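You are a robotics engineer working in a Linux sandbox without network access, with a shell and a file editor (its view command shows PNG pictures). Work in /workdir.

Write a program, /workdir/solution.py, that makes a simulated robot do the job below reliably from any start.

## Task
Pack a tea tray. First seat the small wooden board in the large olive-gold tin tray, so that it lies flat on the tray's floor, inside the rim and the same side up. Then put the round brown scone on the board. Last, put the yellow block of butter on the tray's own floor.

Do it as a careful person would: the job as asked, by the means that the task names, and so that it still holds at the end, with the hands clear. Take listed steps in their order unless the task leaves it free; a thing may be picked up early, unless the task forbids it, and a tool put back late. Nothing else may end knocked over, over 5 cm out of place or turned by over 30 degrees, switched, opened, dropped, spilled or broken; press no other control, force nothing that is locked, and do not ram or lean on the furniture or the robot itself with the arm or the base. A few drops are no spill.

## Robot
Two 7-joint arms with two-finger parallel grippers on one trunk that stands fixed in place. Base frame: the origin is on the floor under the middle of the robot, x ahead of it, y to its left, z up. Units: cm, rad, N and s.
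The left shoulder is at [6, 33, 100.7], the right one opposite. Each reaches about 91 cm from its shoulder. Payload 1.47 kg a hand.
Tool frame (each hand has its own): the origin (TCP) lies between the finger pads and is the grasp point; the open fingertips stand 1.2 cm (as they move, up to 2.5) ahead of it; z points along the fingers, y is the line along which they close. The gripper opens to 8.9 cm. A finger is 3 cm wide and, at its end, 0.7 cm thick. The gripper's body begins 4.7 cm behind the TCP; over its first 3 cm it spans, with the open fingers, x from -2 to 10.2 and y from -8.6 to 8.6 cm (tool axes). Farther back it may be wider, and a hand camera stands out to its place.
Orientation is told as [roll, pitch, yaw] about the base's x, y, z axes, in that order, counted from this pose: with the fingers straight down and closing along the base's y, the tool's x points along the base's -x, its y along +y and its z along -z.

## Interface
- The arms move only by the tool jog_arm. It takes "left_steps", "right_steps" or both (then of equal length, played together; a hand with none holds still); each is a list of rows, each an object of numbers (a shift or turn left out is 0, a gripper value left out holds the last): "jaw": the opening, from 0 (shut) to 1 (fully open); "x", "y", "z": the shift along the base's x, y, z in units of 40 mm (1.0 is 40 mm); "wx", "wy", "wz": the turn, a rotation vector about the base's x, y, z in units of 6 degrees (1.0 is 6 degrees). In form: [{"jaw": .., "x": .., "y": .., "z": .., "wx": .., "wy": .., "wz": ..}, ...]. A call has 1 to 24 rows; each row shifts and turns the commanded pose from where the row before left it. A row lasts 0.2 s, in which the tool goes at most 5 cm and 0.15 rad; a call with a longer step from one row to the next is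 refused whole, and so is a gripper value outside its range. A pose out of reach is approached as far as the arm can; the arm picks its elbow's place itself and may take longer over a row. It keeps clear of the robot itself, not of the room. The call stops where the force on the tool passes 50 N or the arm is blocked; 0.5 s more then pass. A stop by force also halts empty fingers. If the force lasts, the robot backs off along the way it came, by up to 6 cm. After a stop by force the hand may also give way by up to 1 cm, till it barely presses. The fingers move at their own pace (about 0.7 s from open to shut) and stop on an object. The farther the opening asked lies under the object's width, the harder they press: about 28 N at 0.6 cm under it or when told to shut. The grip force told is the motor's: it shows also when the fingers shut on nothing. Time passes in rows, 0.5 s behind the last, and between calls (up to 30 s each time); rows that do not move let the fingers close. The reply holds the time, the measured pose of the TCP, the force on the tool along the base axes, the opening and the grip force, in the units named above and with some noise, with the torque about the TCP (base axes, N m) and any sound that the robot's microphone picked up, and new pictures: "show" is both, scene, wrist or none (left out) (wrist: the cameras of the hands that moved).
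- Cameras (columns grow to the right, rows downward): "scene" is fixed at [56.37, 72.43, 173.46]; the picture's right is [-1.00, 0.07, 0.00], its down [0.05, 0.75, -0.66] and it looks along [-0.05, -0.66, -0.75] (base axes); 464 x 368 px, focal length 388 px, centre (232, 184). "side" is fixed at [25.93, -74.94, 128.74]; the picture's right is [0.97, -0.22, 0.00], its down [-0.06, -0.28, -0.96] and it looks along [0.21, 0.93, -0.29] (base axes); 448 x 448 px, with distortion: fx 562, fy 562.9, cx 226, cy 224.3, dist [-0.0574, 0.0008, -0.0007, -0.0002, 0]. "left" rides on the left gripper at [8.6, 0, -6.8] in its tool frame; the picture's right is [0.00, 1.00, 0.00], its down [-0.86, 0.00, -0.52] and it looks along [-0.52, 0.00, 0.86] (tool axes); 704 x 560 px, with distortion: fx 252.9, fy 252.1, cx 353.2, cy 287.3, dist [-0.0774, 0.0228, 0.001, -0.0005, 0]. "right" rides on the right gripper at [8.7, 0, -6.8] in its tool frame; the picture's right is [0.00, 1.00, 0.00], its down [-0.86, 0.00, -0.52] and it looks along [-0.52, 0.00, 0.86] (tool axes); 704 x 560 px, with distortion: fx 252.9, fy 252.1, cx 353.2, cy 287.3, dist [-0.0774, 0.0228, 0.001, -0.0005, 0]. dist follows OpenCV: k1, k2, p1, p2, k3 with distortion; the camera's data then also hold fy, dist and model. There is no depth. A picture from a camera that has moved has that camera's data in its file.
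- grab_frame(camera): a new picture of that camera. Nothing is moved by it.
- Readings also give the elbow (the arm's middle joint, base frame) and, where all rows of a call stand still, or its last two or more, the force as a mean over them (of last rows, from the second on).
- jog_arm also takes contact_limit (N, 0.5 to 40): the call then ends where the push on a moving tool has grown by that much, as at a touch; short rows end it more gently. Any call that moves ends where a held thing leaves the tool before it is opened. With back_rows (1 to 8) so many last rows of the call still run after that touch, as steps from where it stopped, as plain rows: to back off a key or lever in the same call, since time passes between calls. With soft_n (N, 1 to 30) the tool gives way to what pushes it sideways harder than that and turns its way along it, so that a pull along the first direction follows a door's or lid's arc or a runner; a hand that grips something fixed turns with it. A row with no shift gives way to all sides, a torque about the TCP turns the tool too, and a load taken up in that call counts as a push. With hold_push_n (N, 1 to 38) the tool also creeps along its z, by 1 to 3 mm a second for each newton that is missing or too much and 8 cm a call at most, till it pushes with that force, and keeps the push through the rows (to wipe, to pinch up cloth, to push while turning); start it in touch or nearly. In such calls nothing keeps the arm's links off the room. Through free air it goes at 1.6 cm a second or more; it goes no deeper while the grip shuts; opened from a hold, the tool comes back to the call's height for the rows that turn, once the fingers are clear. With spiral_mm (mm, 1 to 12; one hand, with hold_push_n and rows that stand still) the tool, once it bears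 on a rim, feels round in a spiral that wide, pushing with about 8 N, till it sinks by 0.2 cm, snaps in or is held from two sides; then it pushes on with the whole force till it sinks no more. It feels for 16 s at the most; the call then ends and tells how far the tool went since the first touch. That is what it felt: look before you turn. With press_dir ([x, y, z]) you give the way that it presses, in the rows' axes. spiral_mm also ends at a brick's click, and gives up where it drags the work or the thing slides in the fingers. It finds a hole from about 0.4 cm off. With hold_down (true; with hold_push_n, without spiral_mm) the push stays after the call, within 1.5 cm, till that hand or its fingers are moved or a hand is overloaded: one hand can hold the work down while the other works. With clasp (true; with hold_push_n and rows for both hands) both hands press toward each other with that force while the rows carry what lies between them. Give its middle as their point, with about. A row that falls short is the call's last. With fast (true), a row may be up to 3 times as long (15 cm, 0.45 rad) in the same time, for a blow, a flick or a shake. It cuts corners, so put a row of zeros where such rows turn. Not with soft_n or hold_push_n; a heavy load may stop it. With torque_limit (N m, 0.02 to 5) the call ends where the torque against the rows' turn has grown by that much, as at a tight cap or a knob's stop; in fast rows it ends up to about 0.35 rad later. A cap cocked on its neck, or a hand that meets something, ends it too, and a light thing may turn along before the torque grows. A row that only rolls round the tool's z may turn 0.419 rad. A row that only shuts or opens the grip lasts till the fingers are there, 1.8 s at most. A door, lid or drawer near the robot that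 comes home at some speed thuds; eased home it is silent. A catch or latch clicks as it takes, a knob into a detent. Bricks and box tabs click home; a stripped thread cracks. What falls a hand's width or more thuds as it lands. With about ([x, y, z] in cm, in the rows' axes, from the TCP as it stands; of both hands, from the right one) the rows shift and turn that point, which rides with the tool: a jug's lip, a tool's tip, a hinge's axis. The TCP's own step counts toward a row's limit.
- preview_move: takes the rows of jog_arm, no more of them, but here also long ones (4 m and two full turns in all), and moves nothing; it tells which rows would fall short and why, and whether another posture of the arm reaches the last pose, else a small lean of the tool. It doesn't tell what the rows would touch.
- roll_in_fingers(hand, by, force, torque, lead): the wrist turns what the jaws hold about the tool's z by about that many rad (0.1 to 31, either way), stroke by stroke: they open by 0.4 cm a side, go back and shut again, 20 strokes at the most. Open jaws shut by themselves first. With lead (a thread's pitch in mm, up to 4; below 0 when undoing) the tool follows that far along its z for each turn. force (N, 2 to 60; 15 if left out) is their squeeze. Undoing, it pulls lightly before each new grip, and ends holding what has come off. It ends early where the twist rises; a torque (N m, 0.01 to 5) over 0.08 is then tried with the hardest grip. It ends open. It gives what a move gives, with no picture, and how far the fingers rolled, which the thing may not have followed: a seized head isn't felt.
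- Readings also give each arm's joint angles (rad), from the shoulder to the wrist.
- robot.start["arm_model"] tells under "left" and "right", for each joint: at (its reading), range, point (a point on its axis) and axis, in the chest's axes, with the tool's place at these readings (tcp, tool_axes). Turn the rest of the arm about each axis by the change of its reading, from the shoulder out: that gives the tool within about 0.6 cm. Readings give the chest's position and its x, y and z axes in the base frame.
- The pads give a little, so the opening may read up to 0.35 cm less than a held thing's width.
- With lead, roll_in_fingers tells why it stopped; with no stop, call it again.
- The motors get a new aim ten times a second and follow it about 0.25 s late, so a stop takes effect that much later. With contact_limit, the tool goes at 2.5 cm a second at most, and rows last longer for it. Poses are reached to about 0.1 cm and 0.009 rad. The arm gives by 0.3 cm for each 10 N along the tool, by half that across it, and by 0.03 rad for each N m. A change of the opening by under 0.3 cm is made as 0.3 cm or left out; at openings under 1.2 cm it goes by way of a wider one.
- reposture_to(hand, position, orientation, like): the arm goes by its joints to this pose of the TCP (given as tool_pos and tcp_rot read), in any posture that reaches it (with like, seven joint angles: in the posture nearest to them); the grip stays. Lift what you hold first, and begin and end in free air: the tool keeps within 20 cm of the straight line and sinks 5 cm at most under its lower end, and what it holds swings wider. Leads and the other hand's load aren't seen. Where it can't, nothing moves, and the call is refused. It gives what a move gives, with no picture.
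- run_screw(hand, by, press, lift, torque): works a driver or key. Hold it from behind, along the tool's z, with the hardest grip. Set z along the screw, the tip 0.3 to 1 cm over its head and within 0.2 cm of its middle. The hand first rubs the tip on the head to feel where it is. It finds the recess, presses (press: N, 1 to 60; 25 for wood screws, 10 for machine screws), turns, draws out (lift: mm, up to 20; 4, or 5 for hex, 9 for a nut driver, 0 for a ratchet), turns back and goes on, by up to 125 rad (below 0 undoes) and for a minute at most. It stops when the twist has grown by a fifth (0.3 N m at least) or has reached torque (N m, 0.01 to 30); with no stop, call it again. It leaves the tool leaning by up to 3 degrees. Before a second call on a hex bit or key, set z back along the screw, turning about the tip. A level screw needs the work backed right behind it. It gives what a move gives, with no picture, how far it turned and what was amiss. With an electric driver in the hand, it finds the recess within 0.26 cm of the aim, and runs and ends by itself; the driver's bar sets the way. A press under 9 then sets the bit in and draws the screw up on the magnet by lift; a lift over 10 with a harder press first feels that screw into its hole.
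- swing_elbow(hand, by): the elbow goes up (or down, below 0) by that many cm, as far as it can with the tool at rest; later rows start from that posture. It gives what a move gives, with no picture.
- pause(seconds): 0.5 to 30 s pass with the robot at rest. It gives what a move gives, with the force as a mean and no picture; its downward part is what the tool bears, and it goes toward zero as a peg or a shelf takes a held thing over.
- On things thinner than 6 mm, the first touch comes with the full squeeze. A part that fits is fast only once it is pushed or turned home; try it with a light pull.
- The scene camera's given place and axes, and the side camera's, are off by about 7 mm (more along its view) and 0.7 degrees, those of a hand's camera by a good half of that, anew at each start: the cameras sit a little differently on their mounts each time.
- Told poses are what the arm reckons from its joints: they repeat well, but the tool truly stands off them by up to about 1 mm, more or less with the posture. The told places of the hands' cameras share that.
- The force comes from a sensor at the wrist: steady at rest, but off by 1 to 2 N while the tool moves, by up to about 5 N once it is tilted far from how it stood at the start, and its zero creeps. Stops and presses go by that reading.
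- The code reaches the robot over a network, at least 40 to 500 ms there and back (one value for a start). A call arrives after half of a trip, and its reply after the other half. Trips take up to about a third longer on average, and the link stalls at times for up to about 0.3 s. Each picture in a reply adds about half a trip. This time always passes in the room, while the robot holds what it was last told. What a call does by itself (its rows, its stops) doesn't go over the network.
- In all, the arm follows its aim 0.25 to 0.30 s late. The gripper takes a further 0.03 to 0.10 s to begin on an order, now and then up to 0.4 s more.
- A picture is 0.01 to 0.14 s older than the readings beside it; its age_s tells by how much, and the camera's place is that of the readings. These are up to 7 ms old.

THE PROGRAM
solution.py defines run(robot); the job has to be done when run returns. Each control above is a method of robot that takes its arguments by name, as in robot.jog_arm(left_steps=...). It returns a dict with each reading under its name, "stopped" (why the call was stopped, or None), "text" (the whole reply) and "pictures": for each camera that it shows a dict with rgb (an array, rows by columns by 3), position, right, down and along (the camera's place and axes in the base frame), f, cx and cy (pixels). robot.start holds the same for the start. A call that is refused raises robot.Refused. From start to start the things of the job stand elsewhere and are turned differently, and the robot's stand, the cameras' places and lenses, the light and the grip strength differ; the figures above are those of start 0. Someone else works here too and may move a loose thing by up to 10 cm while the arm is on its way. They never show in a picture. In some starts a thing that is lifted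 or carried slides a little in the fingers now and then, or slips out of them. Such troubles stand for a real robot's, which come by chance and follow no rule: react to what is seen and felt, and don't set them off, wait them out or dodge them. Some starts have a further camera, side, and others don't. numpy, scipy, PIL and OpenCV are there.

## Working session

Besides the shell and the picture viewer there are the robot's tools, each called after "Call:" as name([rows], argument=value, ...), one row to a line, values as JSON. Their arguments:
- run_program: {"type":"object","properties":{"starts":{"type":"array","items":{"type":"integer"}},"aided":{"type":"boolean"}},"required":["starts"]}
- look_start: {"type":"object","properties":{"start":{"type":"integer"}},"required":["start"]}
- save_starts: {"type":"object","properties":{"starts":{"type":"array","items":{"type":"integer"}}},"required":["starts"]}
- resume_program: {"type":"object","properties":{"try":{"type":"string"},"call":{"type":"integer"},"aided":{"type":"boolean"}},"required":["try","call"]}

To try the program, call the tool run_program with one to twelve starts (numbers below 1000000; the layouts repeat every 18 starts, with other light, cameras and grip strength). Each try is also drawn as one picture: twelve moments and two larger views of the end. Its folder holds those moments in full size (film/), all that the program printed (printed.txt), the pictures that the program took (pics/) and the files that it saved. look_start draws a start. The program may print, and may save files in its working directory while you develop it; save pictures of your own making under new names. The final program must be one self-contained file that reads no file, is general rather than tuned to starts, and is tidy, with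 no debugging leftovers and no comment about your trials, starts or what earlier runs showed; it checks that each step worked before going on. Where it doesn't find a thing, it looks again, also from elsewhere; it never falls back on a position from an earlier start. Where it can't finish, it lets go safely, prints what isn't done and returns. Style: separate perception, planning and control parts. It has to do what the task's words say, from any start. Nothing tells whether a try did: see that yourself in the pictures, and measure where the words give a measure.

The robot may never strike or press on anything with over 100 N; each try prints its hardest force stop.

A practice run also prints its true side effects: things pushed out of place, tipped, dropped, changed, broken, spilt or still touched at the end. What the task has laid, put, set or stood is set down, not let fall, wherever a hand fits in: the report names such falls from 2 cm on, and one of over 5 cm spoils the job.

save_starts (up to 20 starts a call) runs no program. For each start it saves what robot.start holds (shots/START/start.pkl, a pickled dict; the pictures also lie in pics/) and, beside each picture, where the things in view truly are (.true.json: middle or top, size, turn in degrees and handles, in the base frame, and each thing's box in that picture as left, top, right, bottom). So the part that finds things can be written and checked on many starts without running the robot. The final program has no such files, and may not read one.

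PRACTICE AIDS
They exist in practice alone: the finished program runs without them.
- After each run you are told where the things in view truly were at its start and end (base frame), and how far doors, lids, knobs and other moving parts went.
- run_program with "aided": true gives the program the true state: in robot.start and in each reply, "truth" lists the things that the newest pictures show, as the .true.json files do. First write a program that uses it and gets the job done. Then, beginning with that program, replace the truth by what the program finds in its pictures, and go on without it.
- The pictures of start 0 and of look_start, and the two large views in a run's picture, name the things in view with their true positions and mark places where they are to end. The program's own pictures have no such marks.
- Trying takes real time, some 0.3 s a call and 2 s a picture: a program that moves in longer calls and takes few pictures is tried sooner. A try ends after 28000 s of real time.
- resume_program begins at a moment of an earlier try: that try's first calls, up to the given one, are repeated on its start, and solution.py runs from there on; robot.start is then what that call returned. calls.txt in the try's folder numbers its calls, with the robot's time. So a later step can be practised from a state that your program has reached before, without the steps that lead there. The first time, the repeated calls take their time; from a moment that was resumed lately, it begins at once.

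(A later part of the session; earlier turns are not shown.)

```bash
cd /workdir && ls . parts dev runs && wc -l parts/* dev/* && cat parts/00_head.py
```

```text
.:
dev
parts
pics
runs
shots
solution.py
start0

dev:
a.png
aided.py
b.png
base.py
cols.pkl
crop.py
dbg.py
fake.py
kin.py
lib.py
logger.py
scenes0.png
scenes1.png
summ.py

parts:
00_head.py
30_planning.py
35_moves.py
40_control.py
50_job.py

runs:
002_start1
004_start1
005_start1
006_start5
007_start1
007_start2
008_start0
008_start3
008_start4
008_start5
008_start6
008_start7
008_start8
008_start9
    182 parts/00_head.py
    229 parts/30_planning.py
    159 parts/35_moves.py
    113 parts/40_control.py
    182 parts/50_job.py
     93 dev/a.png
     31 dev/aided.py
   5898 dev/b.png
     43 dev/base.py
      4 dev/cols.pkl
     14 dev/crop.py
      8 dev/dbg.py
     19 dev/fake.py
     37 dev/kin.py
     27 dev/lib.py
     40 dev/logger.py
   8509 dev/scenes0.png
   9186 dev/scenes1.png
     15 dev/summ.py
  24789 total
"""Pack a tea tray: the board into the tray, the scone onto the board, the butter beside it.

The file has four parts: perception (pictures to things), planning (things to paths),
control (paths to robot calls) and the job itself. Units are cm, rad and N, in the base frame.
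"""
from dataclasses import dataclass, field, replace
from itertools import product

import cv2
import numpy as np
from scipy import ndimage
from scipy.spatial.transform import Rotation

# The room: the worktop's height, and the wall cupboards over its back part.
WORKTOP = 91.0
CUPBOARD_RISE = 33.5
CUPBOARD_SETBACK = 27.0
CLUTTER_HEIGHT = 13.0

# The things: length, width and height.
SIZES = {
    "tray": (36.0, 30.0, 1.8),
    "board": (17.0, 10.0, 0.8),
    "ramekin": (8.6, 8.6, 4.5),
    "scone": (6.8, 6.8, 4.8),
    "butter": (8.0, 5.0, 2.7),
}
CORNER_RADII = {"tray": 7.0, "board": 0.0, "ramekin": 4.3, "scone": 3.4, "butter": 0.0}
TRAY_FLOOR = 0.4
TRAY_WALL = 1.5

# The hand.
FULL_OPENING = 8.9
FINGER_HALF_WIDTH = 1.5
FINGERS_DOWN = np.diag([-1.0, 1.0, -1.0])

UP = np.array([0.0, 0.0, 1.0])


class Trouble(Exception):
    """A step did not work out; the message says how."""


# ======================================================================================
# Geometry
# ======================================================================================

def unit(vectors):
    vectors = np.asarray(vectors, float)
    return vectors / np.linalg.norm(vectors, axis=-1, keepdims=True)


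def heading(angle):
    return np.array([np.cos(angle), np.sin(angle), 0.0])


def turn(axis, angle):
    return Rotation.from_rotvec(np.asarray(axis) * angle).as_matrix()


def axes_from(z, x):
    """The rotation whose z axis is z and whose x axis lies nearest to x."""
    z = unit(z)
    x = unit(x - z * np.dot(x, z))
    return np.stack([x, np.cross(z, x), z], axis=1)


def make_pose(position, rotation):
    pose = np.eye(4)
    pose[:3, :3], pose[:3, 3] = rotation, position
    return pose


def shifted(poses, shift):
    poses = np.array(poses)
    poses[..., :3, 3] += shift
    return poses


def backed(poses, distance):
    """Poses drawn back along their own z axis."""
    return shifted(poses, -distance * poses[..., :3, 2])


def transform(poses, points):
    return points @ np.swapaxes(poses[..., :3, :3], -1, -2) + poses[..., None, :3, 3]


def difference(start, goal):
    """The shift and the rotation vector that lead from one pose to another."""
    rotation = goal[..., :3, :3] @ np.swapaxes(start[..., :3, :3], -1, -2)
    return goal[..., :3, 3] - start[..., :3, 3], Rotation.from_matrix(rotation).as_rotvec()


def advanced(poses, shift, rotation_vector):
    poses = shifted(poses, shift)
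    poses[..., :3, :3] = Rotation.from_rotvec(rotation_vector).as_matrix() @ poses[..., :3, :3]
    return poses


@dataclass(frozen=True)
class Thing:
    """A thing's middle and axes; its x axis runs along its length."""
    name: str
    pose: np.ndarray
    score: float = 1.0

    @classmethod
    def resting(cls, name, place, yaw, level):
        centre = [place[0], place[1], level + SIZES[name][2] / 2]
        return cls(name, make_pose(centre, turn(UP, yaw)))

    @property
    def size(self):
        return np.array(SIZES[self.name])

    @property
    def centre(self):
        return self.pose[:3, 3]

    @property
    def yaw(self):
        return np.arctan2(self.pose[1, 0], self.pose[0, 0])

    @property
    def tilt(self):
        return np.arccos(min(1.0, abs(self.pose[2, 2])))

    @property
    def half_height(self):
        return np.abs(self.pose[2, :3]) @ self.size / 2

    @property
    def foot(self):
        return self.centre[2] - self.half_height

    @property
    def top(self):
        return self.centre[2] + self.half_height

    def outline(self, inset=0.0):
        """Points round the thing in its own x-y plane."""
        radius = max(CORNER_RADII[self.name] - inset, 0.0)
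        half = self.size[:2] / 2 - inset - radius
        angles = np.linspace(0, np.pi / 2, 7 if radius else 1)
        return np.array([[*(half * signs), 0.0] + radius * heading(quarter * np.pi / 2 + angle)
                         for quarter, signs in enumerate([(1, 1), (-1, 1), (-1, -1), (1, -1)])
                         for angle in angles])

    def plan_distance(self, points):
        """Signed distance from the thing's outline as seen from above, below 0 inside."""
        radius = CORNER_RADII[self.name]
        local = (np.asarray(points)[..., :2] - self.centre[:2]) @ turn(UP, self.yaw)[:2, :2]
        beyond = np.abs(local) - (self.size[:2] / 2 - radius)
        return np.linalg.norm(np.maximum(beyond, 0), axis=-1) + np.minimum(beyond.max(-1), 0) - radius


@dataclass(frozen=True)
class Edge:
    """A straight edge of the worktop."""
    inward: np.ndarray
    offset: float

    def depth(self, points):
        return np.asarray(points)[..., :2] @ self.inward[:2] - self.offset


@dataclass
class Scene:
    """What is known of the worktop: its things, its edges (the front one first) and its clutter."""
    things: dict = field(default_factory=dict)
    edges: list = field(default_factory=list)
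    clutter_distance: object = None

    def edge_distance(self, points):
        """Signed distance from the worktop's outline, below 0 on the worktop."""
        return np.max([-edge.depth(points) for edge in self.edges], axis=0)

    @property
    def tray_floor(self):
        return self.things["tray"].foot + TRAY_FLOOR
```

```bash
cd /workdir && cat parts/30_planning.py parts/35_moves.py
```

```text
# ======================================================================================
# Planning
# ======================================================================================

def linkage_angle(opening):
    return np.interp(opening, [0.0, 1.5, 3.0, 4.5, 6.0, 7.5, FULL_OPENING], [0.85, 0.72, 0.59, 0.46, 0.32, 0.16, 0.0])


def fingertip_reach(opening):
    """How far the fingertips stand ahead of the TCP."""
    angle = linkage_angle(opening)
    return 3.55 * np.sin(angle) + 4.2 * np.cos(angle) - 3.0


def hand_spheres(opening):
    """Rows of x, y, z and radius that cover the hand, in the tool frame."""
    angle, tip, side = linkage_angle(opening), fingertip_reach(opening), opening / 2
    knuckle = (3.5 + 4.1 * np.cos(angle) - 2.0 * np.sin(angle), -9.1 + 4.1 * np.sin(angle) + 2.0 * np.cos(angle))
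    half = [(1.15, side + 0.35, tip - 0.35, 0.4), (-1.15, side + 0.35, tip - 0.35, 0.4),
            (0.8, side + 0.5, tip - 2.5, 0.9), (-0.8, side + 0.5, tip - 2.5, 0.9),
            (0.0, side + 2.2, tip - 5.4, 1.4), (0.0, *knuckle, 1.2),
            (0.0, 2.9, -7.0, 2.6), (0.0, 1.8, -11.0, 3.7)]
    middle = [(9.0, 0.0, -7.8, 3.0), (5.5, 0.0, -10.0, 1.8), (-4.0, 0.0, -10.0, 2.9),
              (0.0, 0.0, -16.0, 4.8), (0.0, 0.0, -21.0, 4.8), (0.0, 0.0, -25.0, 5.2)]
    return np.array(half + [(x, -y, z, r) for x, y, z, r in half] + middle)


def load_spheres(thing):
    """Rows of x, y, z and radius that cover a carried thing, in its own frame."""
    if thing.name == "scone":
        return np.array([(1.6 * x, 1.6 * y, -0.5, 1.9) for x, y in [(1, 0), (-1, 0), (0, 1), (0, -1)]])
    radius = thing.size[2] / 2
    xs, ys = (np.linspace(-half, half, int(half / 2) + 2) for half in thing.size[:2] / 2 - 0.7 * radius)
    return np.array([(x, y, 0.0, radius) for x, y in product(xs, ys)])


class Arm:
    """The kinematics of one arm, for many postures at once."""
    LEVER = 30.0
    LINK_RADII = np.array([6.5, 6.5, 6.0, 6.0, 5.5, 5.5, 5.5, 5.0, 5.0])

    def __init__(self, start, side):
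        model = start["arm_model"][side]
        chest = make_pose(start["chest position"], np.transpose(start["chest axes"]))
        self.zero = np.array(model["at"])
        self.low, self.high = np.transpose(model["range"])
        self.points = transform(chest, np.array(model["point"]))
        self.axes = unit(np.array(model["axis"]) @ chest[:3, :3].T)
        self.tool = chest @ make_pose(model["tcp"], np.transpose(model["tool_axes"]))
        self.shoulder = self.points[0]

    def forward(self, joints):
        """The tool's poses, and a point on each joint's axis with that axis."""
        count = len(joints)
        rotation, offset = np.tile(np.eye(3), (count, 1, 1)), np.zeros((count, 3))
        points, axes = np.empty((count, 7, 3)), np.empty((count, 7, 3))
        for i, (point, axis) in enumerate(zip(self.points, self.axes)):
            points[:, i], axes[:, i] = rotation @ point + offset, rotation @ axis
            angle, cross = (joints[:, i] - self.zero[i])[:, None, None], np.cross(np.eye(3), axis)
            rotation = rotation @ (np.eye(3) + np.sin(angle) * cross + (1 - np.cos(angle)) * (cross @ cross))
            offset = points[:, i] - rotation @ point
        carrier = np.tile(np.eye(4), (count, 1, 1))
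        carrier[:, :3, :3], carrier[:, :3, 3] = rotation, offset
        return carrier @ self.tool, points, axes

    def solve(self, goals, joints, rounds):
        """Go toward the goals by least joint motion, as the robot does; tell which were reached."""
        for _ in range(rounds):
            tool, points, axes = self.forward(joints)
            shift, spin = difference(tool, goals)
            error = np.hstack([shift / self.LEVER, spin])
            size = np.linalg.norm(error, axis=1, keepdims=True)
            jacobian = np.concatenate([np.cross(axes, tool[:, None, :3, 3] - points) / self.LEVER, axes], axis=2)
            normal = np.swapaxes(jacobian, 1, 2) @ jacobian + 1e-3 * np.eye(6)
            step = jacobian @ np.linalg.solve(normal, (error / np.maximum(1, size / 0.5))[..., None])
            joints = np.clip(joints + step[..., 0], self.low + 0.06, self.high - 0.06)
        return joints, size[:, 0] < 0.01

    def spheres(self, joints, opening):
        """The tool's poses, and the centres and radii of spheres that cover the arm and the hand."""
        tool, points, axes = self.forward(joints)
        shoulder, upper, elbow, wrist = (points[:, i] for i in (1, 2, 3, 4))
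        bend = wrist + axes[:, 4] * np.sum((elbow - wrist) * axes[:, 4], axis=1, keepdims=True)
        links = [(shoulder + upper) / 2, upper, elbow + 3.5 * axes[:, 3], elbow - 3.5 * axes[:, 3],
                 0.75 * bend + 0.25 * wrist, (bend + wrist) / 2, 0.25 * bend + 0.75 * wrist,
                 wrist + 3.5 * axes[:, 5], wrist - 3.5 * axes[:, 5]]
        hand = hand_spheres(opening)
        centres = np.concatenate([np.stack(links, axis=1), transform(tool, hand[:, :3])], axis=1)
        return tool, centres, np.concatenate([self.LINK_RADII, hand[:, 3]])

    def strain(self, joints):
        """A cost for postures near a joint's end, with the elbow folded tight or stretched."""
        room = np.minimum(joints - self.low, self.high - joints)
        elbow = np.maximum(joints[:, 3] - 2.5, 0) + np.maximum(0.6 - joints[:, 3], 0)
        return 40 * np.sum(np.maximum(0.35 - room, 0) ** 2, axis=1) + 25 * elbow ** 2


class Room:
    """What an arm has to keep clear of, as costs that rise from 0 at the wanted gap to 10 at a touch."""

    def __init__(self, scene, other_arm, ignore=()):
        self.front = scene.edges[0]
        self.other_centres, self.other_radii = other_arm
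        self.grounds = [(scene.edge_distance, WORKTOP, 0.3, 10.0)]
        self.solids = [(scene.clutter_distance, WORKTOP + CLUTTER_HEIGHT, 2.0, 2.0)]
        for name, thing in scene.things.items():
            if name == "tray":
                self.grounds.append((thing.plan_distance, scene.tray_floor, 0.3, 10.0))
                self.solids.append((lambda points, tray=thing: np.abs(tray.plan_distance(points) + TRAY_WALL / 2)
                                    - TRAY_WALL / 2, thing.top, 0.9, 10.0))
            elif name not in ignore:
                self.solids.append((thing.plan_distance, thing.top, 0.9, 10.0))

    @staticmethod
    def _cost(gaps, wanted, weight):
        return weight * np.maximum(1 - gaps / wanted, 0) ** 2

    def _prism_costs(self, prisms, centres, radii):
        total = np.zeros(len(centres))
        for plan_distance, top, wanted, weight in prisms:
            near = centres[..., 2] - radii < top + wanted
            points = centres[near]
            beside, above = plan_distance(points), points[:, 2] - top
            gaps = np.full(near.shape, np.inf)
            gaps[near] = np.hypot(np.maximum(beside, 0), np.maximum(above, 0)) + np.minimum(np.maximum(beside, above), 0)
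            total += self._cost((gaps - radii).min(axis=1), wanted, weight)
        return total

    def load_cost(self, centres, radii):
        return self._prism_costs(self.solids, centres, radii)

    def arm_cost(self, centres, radii):
        total = self._prism_costs(self.grounds + self.solids, centres, radii)
        centres, radii = centres[:, radii > 2.8], radii[radii > 2.8]
        before, under = CUPBOARD_SETBACK - self.front.depth(centres), WORKTOP + CUPBOARD_RISE - centres[..., 2]
        gaps = np.hypot(np.maximum(before, 0), np.maximum(under, 0)) + np.minimum(np.maximum(before, under), 0)
        total += self._cost((gaps - radii).min(axis=1), 4.0, 10.0)
        gaps = np.full(before.shape, np.inf)
        for centre, radius in zip(self.other_centres, self.other_radii):
            gaps = np.minimum(gaps, np.linalg.norm(centres - centre, axis=-1) - radius)
        return total + self._cost((gaps - radii).min(axis=1), 6.0, 10.0)


@dataclass
class Options:
    """Alternatives for one arm, each with its cost, first and last posture, and its row in a list of poses."""
    cost: np.ndarray
    first: np.ndarray
    last: np.ndarray
    row: np.ndarray

    def take(self, index):
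        return Options(self.cost[index], self.first[index], self.last[index], self.row[index])

    def best(self, count):
        """The cheapest options, of each row no more than three, and those in clearly different postures."""
        kept = []
        for index in np.argsort(self.cost):
            twins = [other for other in kept if self.row[other] == self.row[index]]
            if len(twins) < 3 and all(np.abs(self.last[other] - self.last[index]).max() > 0.5 for other in twins):
                kept.append(index)
            if len(kept) == count:
                break
        return self.take(kept)


class Planner:
    """Chooses postures and paths for one arm by playing them through on its model."""
    TOO_COSTLY = 16.0

    def __init__(self, arm, joints, room):
        self.arm, self.joints, self.room = arm, joints, room
        self.random = np.random.default_rng(0)

    def posture_cost(self, joints, opening, load=None):
        tool, centres, radii = self.arm.spheres(joints, opening)
        cost = self.arm.strain(joints) + self.room.arm_cost(centres, radii)
        from_column = centres[:, 6:] - self.arm.shoulder
        from_column[..., 2] = np.maximum(from_column[..., 2] - 4, 0)
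        cost += 0.15 * np.maximum(14 - (np.linalg.norm(from_column, axis=-1) - radii[6:]).min(axis=1), 0) ** 2
        cost += 0.04 * np.maximum(self.arm.shoulder[2] + 18 - centres[:, 1, 2], 0)
        if load is not None:
            cost += self.room.load_cost(transform(tool, load[..., :3]), load[..., 3])
        return cost

    def postures(self, goals, costs, opening, keep):
        """The best postures that put the tool at any of the goals."""
        row = np.repeat(np.arange(len(goals)), max(6, 1500 // len(goals)))
        seeds = self.joints + self.random.normal(size=(len(row), 7)) * self.random.uniform(0.1, 1.2, (len(row), 1))
        seeds[:, 6] = self.random.uniform(-2.8, 2.8, len(row))
        joints, reached = self.arm.solve(goals[row], np.clip(seeds, self.arm.low, self.arm.high), 30)
        travel = np.abs(joints - self.joints) @ [0.12, 0.12, 0.12, 0.1, 0.1, 0.1, 0.05]
        cost = np.where(reached, costs[row] + travel + self.posture_cost(joints, opening), np.inf)
        return Options(cost, joints, joints, row).best(keep)

    def follow(self, joints, legs, opening, load=None):
        """The cost and the last postures of straight tool paths through the poses of the legs."""
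        worst, travel = self.posture_cost(joints, opening, load), np.zeros(len(joints))
        start = self.arm.forward(joints)[0]
        for goal in legs:
            shift, spin = difference(start, goal)
            steps = 1 + int(max(np.linalg.norm(shift, axis=1).max() / 3, np.linalg.norm(spin, axis=1).max() / 0.25))
            for part in np.arange(1, steps + 1) / steps:
                moved, reached = self.arm.solve(advanced(start, part * shift, part * spin), joints, 3)
                travel += np.linalg.norm(moved - joints, axis=1)
                joints = moved
                worst = np.maximum(worst, np.where(reached, self.posture_cost(joints, opening, load), np.inf))
            start = goal
        return worst + 0.25 * travel, joints

    def transit(self, goal, opening):
        """Postures that lead through free air to the goal, by way of one more if need be."""
        count = 300
        ways = np.where(self.random.random((count, 1)) < 0.5, self.joints, goal)
        ways = ways + (((self.joints + goal) / 2 - ways) * self.random.random((count, 1))
                       + self.random.normal(size=(count, 7)) * self.random.uniform(0.05, 0.6, (count, 1)))
        ways[0] = (self.joints + goal) / 2
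        ways = np.clip(ways, self.arm.low + 0.2, self.arm.high - 0.2)
        cost = np.zeros(count)
        for end, part in product((self.joints, goal), np.linspace(0.06, 1, 16)):
            between = end + part * (ways - end)
            tool, centres, radii = self.arm.spheres(between, opening)
            berth = self.room.arm_cost(centres, radii + 3 * min(1.0, 2 * part))
            cost = np.maximum(cost, self.posture_cost(between, opening) + 0.02 * np.minimum(berth, 200))
        cost += 0.4 * (np.linalg.norm(ways - self.joints, axis=1) + np.linalg.norm(ways - goal, axis=1))
        best = np.argmin(cost)
        return [ways[best], goal], cost[best]


def viewing_poses(camera_mount, target, distance, side=None):
    """Tool poses from which the hand's camera sees the target clear of the fingers, with their costs.

    With a side (a direction from the target), a slanting view from there is asked for.
    """
    sight = axes_from([-0.28, 0.0, 0.96], np.array([1.0, 0.0, 0.0]))
    poses, costs = [], []
    bearings = np.arange(8) * np.pi / 4
    for slant, bearing, roll in product(np.radians([6, 18, 30, 42]), bearings, bearings):
        away = np.sin(slant) * heading(bearing) + np.cos(slant) * UP
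        rotation = axes_from(-away, heading(roll)) @ sight.T
        poses.append(make_pose(target + distance * away - rotation @ camera_mount, rotation))
        costs.append(4 * slant ** 2 if side is None else 6 * np.linalg.norm(away - unit(0.7 * unit(side) + UP)) ** 2)
    return np.array(poses), np.array(costs)


def parking_poses(shoulder):
    """Tool poses out to the arm's own side, with their costs."""
    poses, costs = [], []
    for bearing, reach, roll in product(np.radians([0, 20, 40, 60, 80]), (32, 40), np.arange(4) * np.pi / 2):
        place = shoulder + reach * heading(bearing * np.sign(shoulder[1])) + 20 * UP
        poses.append(make_pose(place, turn(UP, roll) @ FINGERS_DOWN))
        costs.append(2 * (bearing - 0.7) ** 2)
    return np.array(poses), np.array(costs)


@dataclass(frozen=True)
class Grasp:
    """A way to take a thing: the tool's poses on the way in and once it holds, and the thing in the tool frame."""
    cost: float
    opening: float
    width: float
    ready: np.ndarray
    entered: np.ndarray
    closed: np.ndarray
    held: np.ndarray


def food_grasps(thing):
    """Grasps from above, tilted about the line along which the fingers close."""
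    if thing.name == "scone":
        across = [(angle, thing.size[1], 0.0) for angle in np.arange(16) * np.pi / 8]
        leans = [0.0]
    else:
        across = [(thing.yaw + quarter * np.pi / 2, thing.size[quarter % 2], 0.0 if quarter % 2 else 7.0)
                  for quarter in range(4)]
        leans = np.radians([0, -5, 5, -10, 10])
    grasps = []
    for (angle, width, cost), tilt, lean in product(across, np.radians(np.arange(-50, 51, 10)), leans):
        opening = min(FULL_OPENING, width + 2.2)
        level = turn(UP, angle - np.pi / 2) @ turn([0, 1, 0], tilt) @ FINGERS_DOWN
        rotation = turn(heading(angle - np.pi / 2), lean) @ level
        droop = (fingertip_reach(width - 0.7) * np.cos(tilt) + FINGER_HALF_WIDTH * abs(np.sin(tilt))
                 + (opening / 2 + 0.6) * abs(np.sin(lean)))
        place = thing.centre - 0.7 * rotation[:, 2]
        place[2] = thing.foot + 0.45 + droop
        tool = make_pose(place, rotation)
        held = np.linalg.inv(make_pose(place, level)) @ thing.pose
        grasps.append(Grasp(cost + 1.5 * tilt ** 2 + 130 * lean ** 2, opening, width,
                            backed(shifted(tool, 3 * UP), 4.0), tool, tool, held))
    return grasps


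def pad_pose(tip, direction, slope, opening, upper):
    """The tool's pose with the face of its lower pad ending at tip and sloping down along direction.

    upper is 1 where the tool's y axis points up, else -1.
    """
    z = np.cos(slope) * direction - np.sin(slope) * UP
    normal = np.sin(slope) * direction + np.cos(slope) * UP
    rotation = axes_from(z, upper * np.cross(normal, z))
    return make_pose(tip - fingertip_reach(opening) * z + opening / 2 * normal, rotation)


def board_pinches(board):
    """Pinches on the board's faces, over a long edge and beside whatever it rests on."""
    length, width, thickness = board.size
    depth, opening, grasps = 3.4, 4.6, []
    for end, side, upper, slope in product((1, -1), (1, -1), (1, -1), np.radians([0, 8, 16, 24])):
        along, direction = board.pose[:3, 0], -side * board.pose[:3, 1]
        edge = board.centre + end * (length / 2 - 1.7) * along - width / 2 * direction - thickness / 2 * UP
        down = np.cos(slope) * direction - np.sin(slope) * UP
        gap = max(0.5, (opening - thickness) / 2 - 1.2 * depth * np.sin(slope))
        entered = pad_pose(edge + depth * down - gap * UP, direction, slope, opening, upper)
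        raised = edge + (width - 0.7) * (direction - down)
        closed = pad_pose(raised + depth * down, direction, slope, thickness, upper)
        level = pad_pose(edge + depth * direction, direction, 0.0, thickness, upper)
        grasps.append(Grasp(12 * slope, opening, thickness, backed(entered, 7.0), entered, closed,
                            np.linalg.inv(level) @ board.pose))
    return grasps


BOARD_SLOPE = np.radians(29)


def board_seats(scene, held):
    """Tool poses that would hold the board flat on the tray's floor, to one side, with their costs."""
    tray, poses, costs = scene.things["tray"], [], []
    for quarter, margin, aside in product(range(4), (4.5, 6.0), (-1.5, 0.0, 1.5)):
        yaw = tray.yaw + quarter * np.pi / 2
        board = Thing.resting("board", tray.centre, yaw, scene.tray_floor)
        tool = board.pose @ np.linalg.inv(held)
        room = tray.size[(quarter + 1) % 2] / 2 - TRAY_WALL - board.size[1] / 2
        poses.append(shifted(tool, (room - margin) * tool[:3, 2] + aside * heading(yaw)))
        costs.append(0.3 * abs(aside) + 0.2 * (margin - 4.5))
    return np.array(poses), np.array(costs)


def board_landing(flat, held, floor):
    """From the pose that would hold the board flat: the pose with its far edge alone on the floor."""
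    direction, width = flat[:3, 2], SIZES["board"][1]
    centre = (flat @ held)[:3, 3]
    far_edge = np.array([*(centre + width / 2 * direction)[:2], floor])
    rotation = turn(np.cross(UP, direction), BOARD_SLOPE)
    return make_pose(far_edge + rotation @ (flat[:3, 3] - far_edge), rotation @ flat[:3, :3])


def board_release(landed, floor):
    """Poses and openings that lower the board's near edge on the lower pad and draw that pad out."""
    thickness = SIZES["board"][2]
    upper = np.sign(landed[2, 1])
    direction = unit(landed[:3, 2] * [1, 1, 0])
    tip = landed[:3, 3] + fingertip_reach(thickness) * landed[:3, 2] - upper * thickness / 2 * landed[:3, 1]
    drop = tip[2] - (floor + 1.0)
    stages = [(0.0, 0.0, 30, 1.6), (0.6, 0.45 * drop, 36, 2.4), (1.1, drop, 43, 3.2),
              (6.0, drop + 0.1, 48, 3.2), (8.5, drop - 6.0, 48, 3.2)]
    return [(pad_pose(tip - back * direction - down * UP, direction, np.radians(slope), opening, upper), opening)
            for back, down, slope, opening in stages]


def food_places(scene, name):
    """Poses for the scone on the board or for the butter on the tray's free floor, with their costs."""
    tray, board = scene.things["tray"], scene.things["board"]
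    spots = []
    if name == "scone":
        spots = [(Thing.resting(name, board.centre, yaw, board.top), 0.0) for yaw in np.arange(24) * np.pi / 12]
    else:
        for x, y, yaw in product(np.arange(-12, 12.1, 2), np.arange(-10, 10.1, 2), np.arange(12) * np.pi / 6):
            spot = Thing.resting(name, transform(tray.pose, np.array([[x, y, 0.0]]))[0], tray.yaw + yaw, scene.tray_floor)
            corners = transform(spot.pose, spot.outline())
            rim = np.concatenate([corners, (corners + np.roll(corners, 1, axis=0)) / 2])
            margin = min(-tray.plan_distance(rim).max() - TRAY_WALL, board.plan_distance(rim).min())
            if margin > 1.0:
                spots.append((spot, 0.6 * max(4.0 - margin, 0) ** 2))
    if not spots:
        raise Trouble(f"there is no free place for the {name}")
    return np.array([spot.pose for spot, _ in spots]), np.array([cost for _, cost in spots])


def carrying_ways(starts, goals, lift, detour):
    """The legs of carries: straight up, level by way of a point beside the middle, and over the goal."""
    height = np.maximum(starts[:, 2, 3], goals[:, 2, 3]) + lift
    lifted = shifted(starts, (height - starts[:, 2, 3])[:, None] * UP)
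    over = shifted(goals, (height - goals[:, 2, 3])[:, None] * UP)
    shift, spin = difference(lifted, over)
    between = advanced(lifted, shift / 2 + detour[:, None] * unit(np.cross(UP, shift) + 1e-9), spin / 2)
    return [lifted, between, over]
```

```bash
cd /workdir && cat parts/40_control.py parts/50_job.py dev/aided.py dev/logger.py
```

```text
# ======================================================================================
# Control
# ======================================================================================

class Link:
    """The robot, with its newest readings."""

    def __init__(self, robot):
        self.robot, self.readings = robot, dict(robot.start)

    def call(self, control, **arguments):
        try:
            reply = getattr(self.robot, control)(**arguments)
        except self.robot.Refused as refusal:
            raise Trouble(f"{control} was refused: {refusal}") from refusal
        self.readings.update(reply)
        return reply


class Hand:
    """The moves of one arm and its gripper."""
    MAX_ROWS, SHIFT_UNIT, TURN_UNIT = 24, 4.0, np.radians(6)

    def __init__(self, link, side):
        self.link, self.side = link, side
        self.arm = Arm(link.robot.start, side)
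        camera = link.robot.start["pictures"][side]["position"]
        self.camera_mount = (np.linalg.inv(self.pose) @ [*camera, 1.0])[:3]

    def _reading(self, name):
        return self.link.readings[f"{self.side}_{name}"]

    @property
    def pose(self):
        rotation = Rotation.from_euler("xyz", self._reading("tcp_rot")).as_matrix() @ FINGERS_DOWN
        return make_pose(self._reading("tool_pos"), rotation)

    @property
    def joints(self):
        return np.array(self._reading("joint angles"))

    @property
    def opening(self):
        return self._reading("width")

    @property
    def grip_force(self):
        return self._reading("finger_force")

    def spheres(self):
        _, centres, radii = self.arm.spheres(self.joints[None], self.opening)
        return centres[0], radii

    def _jog(self, rows, **options):
        for first in range(0, len(rows), self.MAX_ROWS):
            steps = {f"{self.side}_steps": rows[first:first + self.MAX_ROWS]}
            stopped = self.link.call("jog_arm", **steps, **options)["stopped"]
            if stopped:
                return stopped
        return None

    def move(self, goals, step=3.0, openings=None, touch=None):
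        """Go straight from pose to pose, step cm to a row; return why the arm stopped short, if it did."""
        rows, start, opening = [], self.pose, self.opening
        for index, goal in enumerate(goals):
            shift, spin = difference(start, goal)
            count = 1 + int(max(np.linalg.norm(shift) / step, np.linalg.norm(spin) / min(0.14, 0.07 * step)))
            values = [*(shift / count / self.SHIFT_UNIT), *(spin / count / self.TURN_UNIT)]
            for part in np.arange(1, count + 1) / count:
                rows.append(dict(zip(("x", "y", "z", "wx", "wy", "wz"), map(float, values))))
                if openings:
                    rows[-1]["jaw"] = self._jaw(opening + part * (openings[index] - opening))
            start, opening = goal, openings[index] if openings else opening
        return self._jog(rows, **({"contact_limit": touch} if touch else {}))

    def change_posture(self, postures):
        """Go by the joints from posture to posture, in stretches short enough to stay on that path."""
        start = self.joints
        for goal in postures:
            count = 1 + int(np.abs((goal - start) * [1, 1, 1, 1, 0.8, 0.8, 0.4]).max() / 0.8)
            for part in np.arange(1, count + 1) / count:
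                joints = start + part * (goal - start)
                tool = self.arm.forward(joints[None])[0][0]
                orientation = Rotation.from_matrix(tool[:3, :3] @ FINGERS_DOWN).as_euler("xyz")
                reply = self.link.call("reposture_to", hand=self.side, position=tool[:3, 3].tolist(),
                                       orientation=orientation.tolist(), like=joints.tolist())
                if reply["stopped"]:
                    raise Trouble(f"the {self.side} arm was stopped on its way: {reply['stopped']}")
            start = goal

    @staticmethod
    def _jaw(opening):
        return float(np.clip(opening / FULL_OPENING, 0, 1))

    def set_opening(self, opening):
        self._jog([{"jaw": self._jaw(opening)}] * 2)

    def squeeze(self, width, force, stiffness):
        """Close on something soft till the grip reaches about that force; tell whether it did."""
        least_change = 0.33
        asked = min(self.opening - least_change, width + 1.0)
        self.set_opening(asked)
        while self.grip_force < 0.8 * force and asked > width - 0.5 - 1.5 * force / stiffness:
            closer = least_change
            if asked < width + 0.3 or self.grip_force > 1.0:
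                closer = np.clip(max(asked - width, 0) + (force - self.grip_force) / stiffness, 0.06, 0.45)
            if closer < least_change:
                self.set_opening(asked + least_change)
            asked -= closer
            self.set_opening(asked)
        return self.grip_force > 0.4 * force


# ======================================================================================
# The job
# ======================================================================================

# For each food: the grip force that holds it without a dent, and its stiffness in N per cm.
FOOD_GRIPS = {"scone": (3.0, 3.5), "butter": (3.8, 18.0)}


class Job:
    def __init__(self, robot):
        self.link = Link(robot)
        self.hands = [Hand(self.link, side) for side in ("left", "right")]
        self.scene = Scene()

    def other(self, hand):
        return self.hands[hand is self.hands[0]]

    def planner(self, hand, ignore=(), alone=False):
        centres, radii = self.other(hand).spheres()
        bulky = (radii > 2.8) & (not alone)
        return Planner(hand.arm, hand.joints, Room(self.scene, (centres[bulky], radii[bulky]), ignore))

    def nearest_hand(self, *points):
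        return min(self.hands, key=lambda hand: max(np.linalg.norm(point - hand.arm.shoulder) for point in points))

    def travel(self, hand, options):
        """Take the arm through free air to the first posture of the best option that it can get to."""
        planner = self.planner(hand)
        ways = [planner.transit(joints, hand.opening) for joints in options.first]
        total = options.cost + [cost for _, cost in ways]
        best = np.argmin(total)
        print('travel', hand.side, options.cost.round(1), total.round(1), options.first[best].round(2))
        if not total[best] < 2 * Planner.TOO_COSTLY:
            raise Trouble(f"the {hand.side} arm finds no free way")
        hand.change_posture(ways[best][0])
        return options.row[best]

    def go_to_any(self, hand, poses, costs):
        planner = self.planner(hand)
        self.travel(hand, planner.postures(poses, costs, hand.opening, 4))

    def park(self, hand):
        self.go_to_any(hand, *parking_poses(hand.arm.shoulder))

    def view(self, hand, target, distance=27.0, side=None):
        self.go_to_any(hand, *viewing_poses(hand.camera_mount, target, distance, side))
        self.look(hand)

    def plan_carry(self, planner, name, grasps, options, keep):
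        """For grasps already made in the options' last postures: the best carries, and their legs."""
        rows, goals, costs = [], [], []
        places = None if name == "board" else food_places(self.scene, name)
        for index, grasp in enumerate(grasps):
            poses, cost = board_seats(self.scene, grasp.held) if name == "board" else (places[0] @ np.linalg.inv(grasp.held), places[1])
            spin = np.linalg.norm(difference(grasp.closed, poses)[1], axis=1)
            reach = np.linalg.norm(poses[:, :3, 3] - planner.arm.shoulder, axis=1)
            chosen = np.argsort(cost + 0.5 * spin + 0.1 * np.maximum(reach - 60, 0) + planner.random.random(len(cost)))[:keep]
            rows += [index] * len(chosen)
            goals += list(poses[chosen])
            costs += list(cost[chosen])
        lifts = (1.2, 3.0) if name == "board" else (2.4, 5.5, 9.0)
        ways = np.array(list(product(range(len(rows)), lifts, (0.0,) if name == "board" else (0, -5, 5, -10, 10))))
        pick = ways[:, 0].astype(int)
        rows, goals, costs = np.array(rows)[pick], np.array(goals)[pick], np.array(costs)[pick]
        held = np.array([grasp.held for grasp in grasps])[rows]
        legs = carrying_ways(np.array([grasp.closed for grasp in grasps])[rows], goals, ways[:, 1], ways[:, 2])
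        spheres = load_spheres(self.scene.things[name])
        load = np.dstack([transform(held, spheres[:, :3]), np.tile(spheres[:, 3], (len(held), 1))])
        width = max(grasp.width for grasp in grasps)
        rise, joints = planner.follow(options.last[rows], legs[:1], width)
        carry, joints = planner.follow(joints, legs[1:], width, load)
        if name == "board":
            goals = np.array([board_landing(goal, one, self.scene.tray_floor) for goal, one in zip(goals, held)])
            release = [board_release(goal, self.scene.tray_floor) for goal in goals]
            landing, joints = planner.follow(joints, [goals], width)
            joints = planner.arm.solve(np.array([steps[2][0] for steps in release]), joints, 5)[0]
            landing = np.maximum(landing, planner.follow(joints, [np.array([steps[k][0] for steps in release]) for k in (3, 4)], 3.2)[0])
        else:
            landing = planner.follow(joints, [goals], min(FULL_OPENING, width + 1.4))[0]
        total = options.cost[rows] + costs + 0.35 * ways[:, 1] + 0.08 * np.abs(ways[:, 2]) + 0.5 * (rise + carry + landing)
        return Options(total, options.first[rows], joints, rows), np.stack([*legs, goals], axis=1)

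    def plan_pick(self, hand, name):
        thing = self.scene.things[name]
        grasps = board_pinches(thing) if name == "board" else food_grasps(thing)
        planner = self.planner(hand, ignore=[name], alone=True)
        found = []
        for opening in {grasp.opening for grasp in grasps}:
            rows = np.array([i for i, grasp in enumerate(grasps) if grasp.opening == opening])
            at = planner.postures(np.array([grasps[i].entered for i in rows]), np.array([grasps[i].cost for i in rows]), opening, 60)
            cost, ready = planner.follow(at.last, [np.array([grasps[i].ready for i in rows[at.row]])], opening)
            found.append((at.cost + 0.5 * cost, ready, at.last, rows[at.row]))
        options = Options(*map(np.concatenate, zip(*found))).best(16)
        carries, _ = self.plan_carry(planner, name, [grasps[i] for i in options.row], options, 8)
        options.cost = np.array([carries.cost[carries.row == i].min() for i in range(len(options.row))])
        return grasps, options.best(4)

    def approach(self, name):
        plans = [(hand, *self.plan_pick(hand, name)) for hand in self.hands
                 if np.linalg.norm(self.scene.things[name].centre - hand.arm.shoulder) < 88]
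        print('plans', name, [(h.side, o.cost.round(1)) for h, g, o in plans])
        hand, grasps, options = min(plans, key=lambda plan: plan[2].cost[0])
        if not options.cost[0] < 2 * Planner.TOO_COSTLY:
            raise Trouble(f"neither hand has a safe way to move the {name}")
        return hand, grasps, options

    def pick(self, name):
        thing = self.scene.things[name]
        looker = self.nearest_hand(thing.centre)
        self.park(self.other(looker))
        self.view(looker, thing.centre)
        thing = self.locate(name)
        hand, grasps, options = self.approach(name)
        if hand is not looker:
            self.park(looker)
        hand.set_opening(grasps[options.row[0]].opening)
        row = self.travel(hand, options)
        grasp = grasps[row]
        print('grasp', grasp.cost, grasp.width, grasp.closed[:3, 2].round(2), grasp.closed[:3, 0].round(2))
        hand.set_opening(grasp.opening)
        self.look(hand)
        if np.linalg.norm(self.locate(name).centre - thing.centre) > 0.7:
            raise Trouble(f"the {name} has been moved")
        stopped = hand.move([grasp.entered], touch=4)
        self.look(hand)
        if stopped or np.linalg.norm(self.locate(name).centre - thing.centre) > 0.7:
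            hand.move([grasp.ready])
            raise Trouble(f"the {name} has been moved {stopped}")
        if name == "board":
            hand.move([grasp.closed], step=0.4, openings=[1.6])
            hand.set_opening(0)
            holds = hand.opening > 0.4
        else:
            holds = hand.squeeze(grasp.width, *FOOD_GRIPS[name])
        if not holds:
            hand.set_opening(grasp.opening)
            hand.move([grasp.ready])
            raise Trouble(f"the fingers closed beside the {name}")
        return hand, grasp

    def put(self, name):
        hand, grasp = self.pick(name)
        planner = self.planner(hand, ignore=[name])
        now = Options(np.zeros(1), hand.joints[None], hand.joints[None], np.zeros(1, int))
        carries, legs = self.plan_carry(planner, name, [grasp], now, 60)
        lifted, between, over, goal = legs[np.argmin(carries.cost)]
        print('carry', carries.cost.min().round(1), [p[:3, 3].round(1) for p in (lifted, between, over, goal)])
        stopped = hand.move([lifted], step=1.0)
        self.look(hand)
        stopped = stopped or hand.move([between, over], step=2.0)
        self.look(hand); self.look(None)
        stopped = stopped or hand.move([shifted(goal, 0.7 * UP)], step=1.0)
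        if stopped:
            self.look(None)
            hand.set_opening(grasp.opening)
            hand.move([backed(shifted(hand.pose, 3 * UP), 6)])
            raise Trouble(f"{name} carry {stopped}")
        hand.move([shifted(goal, -0.4 * UP)], step=0.15, touch=2.0)
        if name == "board":
            poses, openings = zip(*board_release(hand.pose, self.scene.tray_floor))
            hand.move(poses[:4], step=0.6, openings=openings[:4])
            hand.move(poses[4:])
        else:
            hand.set_opening(min(FULL_OPENING, grasp.width + 1.4))
            hand.move([backed(shifted(hand.pose, 4 * UP), 4)], step=1.5)
        self.view(hand, (goal @ grasp.held)[:3, 3])
        self.locate("tray")
        self.locate(name)

    def run(self):
        self.survey()
        for name in ("board", "scone", "butter"):
            for attempt in range(3):
                try:
                    self.put(name)
                    break
                except Trouble as trouble:
                    print("TROUBLE", trouble)
        for hand in self.hands:
            self.park(hand)


_NAMES = {"board": "narrow pine board", "tray": "tin tray", "scone": "scone", "butter": "block of butter", "ramekin": "ramekin"}
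class AidedJob(Job):
    def look(self, hand):
        self.link.call("grab_frame", camera=hand.side if hand else "scene")
    def locate(self, name):
        for t in self.link.readings["truth"]:
            if t["name"] == _NAMES[name] and "centre" in t:
                yaw = np.radians(t["yaw"] + (90 if t["size"][1] > t["size"][0] else 0))
                self.scene.things[name] = Thing(name, make_pose(t["centre"], turn(UP, yaw)))
                return self.scene.things[name]
            if t["name"] == _NAMES[name] and "top" in t:
                self.scene.things[name] = Thing.resting(name, t["top"], np.radians(t["yaw"] + 90), 91)
                return self.scene.things[name]
        raise Trouble("not seen " + name)
    def survey(self):
        for n in ("board", "tray", "scone", "butter"): self.locate(n)
        b = self.scene.things["board"]; a = b.yaw; R = turn(UP, a); c = b.centre * [1, 1, 0]
        self.scene.things["ramekin"] = Thing.resting("ramekin", c, 0, 91)
        def edge(n, p):
            n = R @ unit(n); return Edge(n, n @ (c + R @ p))
        self.scene.edges = [edge([1, 0, 0], [-18.5, 0, 0]), edge([1, -1, 0], [-12, 0, 0])]
        boxes = [(30, 5, 5.3, 6.8), (3.5, -66, 7.5, 15), (21, -37, 3.6, 7.5), (27, -23, 3.5, 3.5), (34, -15, 3.5, 3.5), (3, -92, 12, 12)]
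        def clutter(P):
            L = (P[..., :2] - c[:2]) @ R[:2, :2]; d = []
            for x, y, u, v in boxes:
                q = np.abs(L - [x, y]) - [u, v]; d.append(np.linalg.norm(np.maximum(q, 0), axis=-1) + np.minimum(q.max(-1), 0))
            return np.min(d, axis=0)
        self.scene.clutter_distance = clutter
def run(robot):
    AidedJob(robot).run()

import json as _json, time as _time
class _Logged:
    def __init__(s, robot):
        s._r = robot; s.start = robot.start; s.Refused = robot.Refused; s.n = 0; s.f = open('calls.jsonl', 'w'); s.last = {}
        s._save('start', {}, robot.start)
    def _save(s, name, kw, r):
        d = {k: v for k, v in r.items() if k not in ('pictures', 'text', 'arm_model')}
        d.update(n=s.n, call=name, pics=list(r.get('pictures', {})), kw={k: v for k, v in kw.items() if 'steps' not in k})
        if name == 'start': d['arm_model'] = r.get('arm_model')
        s.f.write(_json.dumps(d, default=lambda o: np.asarray(o).tolist()) + '\n'); s.f.flush()
        for t in r.get('truth', []):
            if 'centre' in t and t['centre'][2] < 125 and t['name'] in ('narrow pine board', 'tin tray', 'scone', 'block of butter', 'ramekin'):
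                v = (*t['centre'], t['yaw'], t['tilt']); o = s.last.get(t['name'])
                if o and (np.abs(np.subtract(v, o)) > [.25, .25, .25, 2, 2]).any(): print('      TRUE', t['name'], v)
                if not o or (np.abs(np.subtract(v, o)) > [.25, .25, .25, 2, 2]).any(): s.last[t['name']] = v
    def __getattr__(s, name):
        def f(**kw):
            s.n += 1
            try: r = getattr(s._r, name)(**kw)
            except s.Refused as e:
                print('  ', s.n, name, 'REFUSED', e); s.n -= 1; raise
            k = kw.get('hand') or ('left' if 'left_steps' in kw else 'right')
            if k + '_tool_pos' in r:
                extra = [l for l in r['text'].split('\n') if not l.startswith(('left', 'right', 'time', 'chest', 'stopped'))]
                print('  ', s.n, name[:3], k[0], 't', r['time'], r[k + '_tool_pos'], 'F', r[k + '_wrist_force'], 'w', r[k + '_width'], 'g', r[k + '_finger_force'], (r['stopped'] or '').replace('; the commanded pose now lies on the row\'s line, as far along as the tool got','').replace('the force on the tool changed by as much as was asked','touch'), *extra)
            else: print('  ', s.n, name, kw.get('camera', ''))
            s._save(name, kw, r)
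            return r
        return f
_run = run
def run(robot):
    import sys, traceback
    np.set_printoptions(precision=2, suppress=True, linewidth=200)
    out = sys.stdout; sys.stdout = open('log.txt', 'w', buffering=1)
    try: _run(_Logged(robot))
    except Exception:
        traceback.print_exc(file=sys.stdout); raise
    finally:
        print('cpu', _time.process_time()); sys.stdout = out
```

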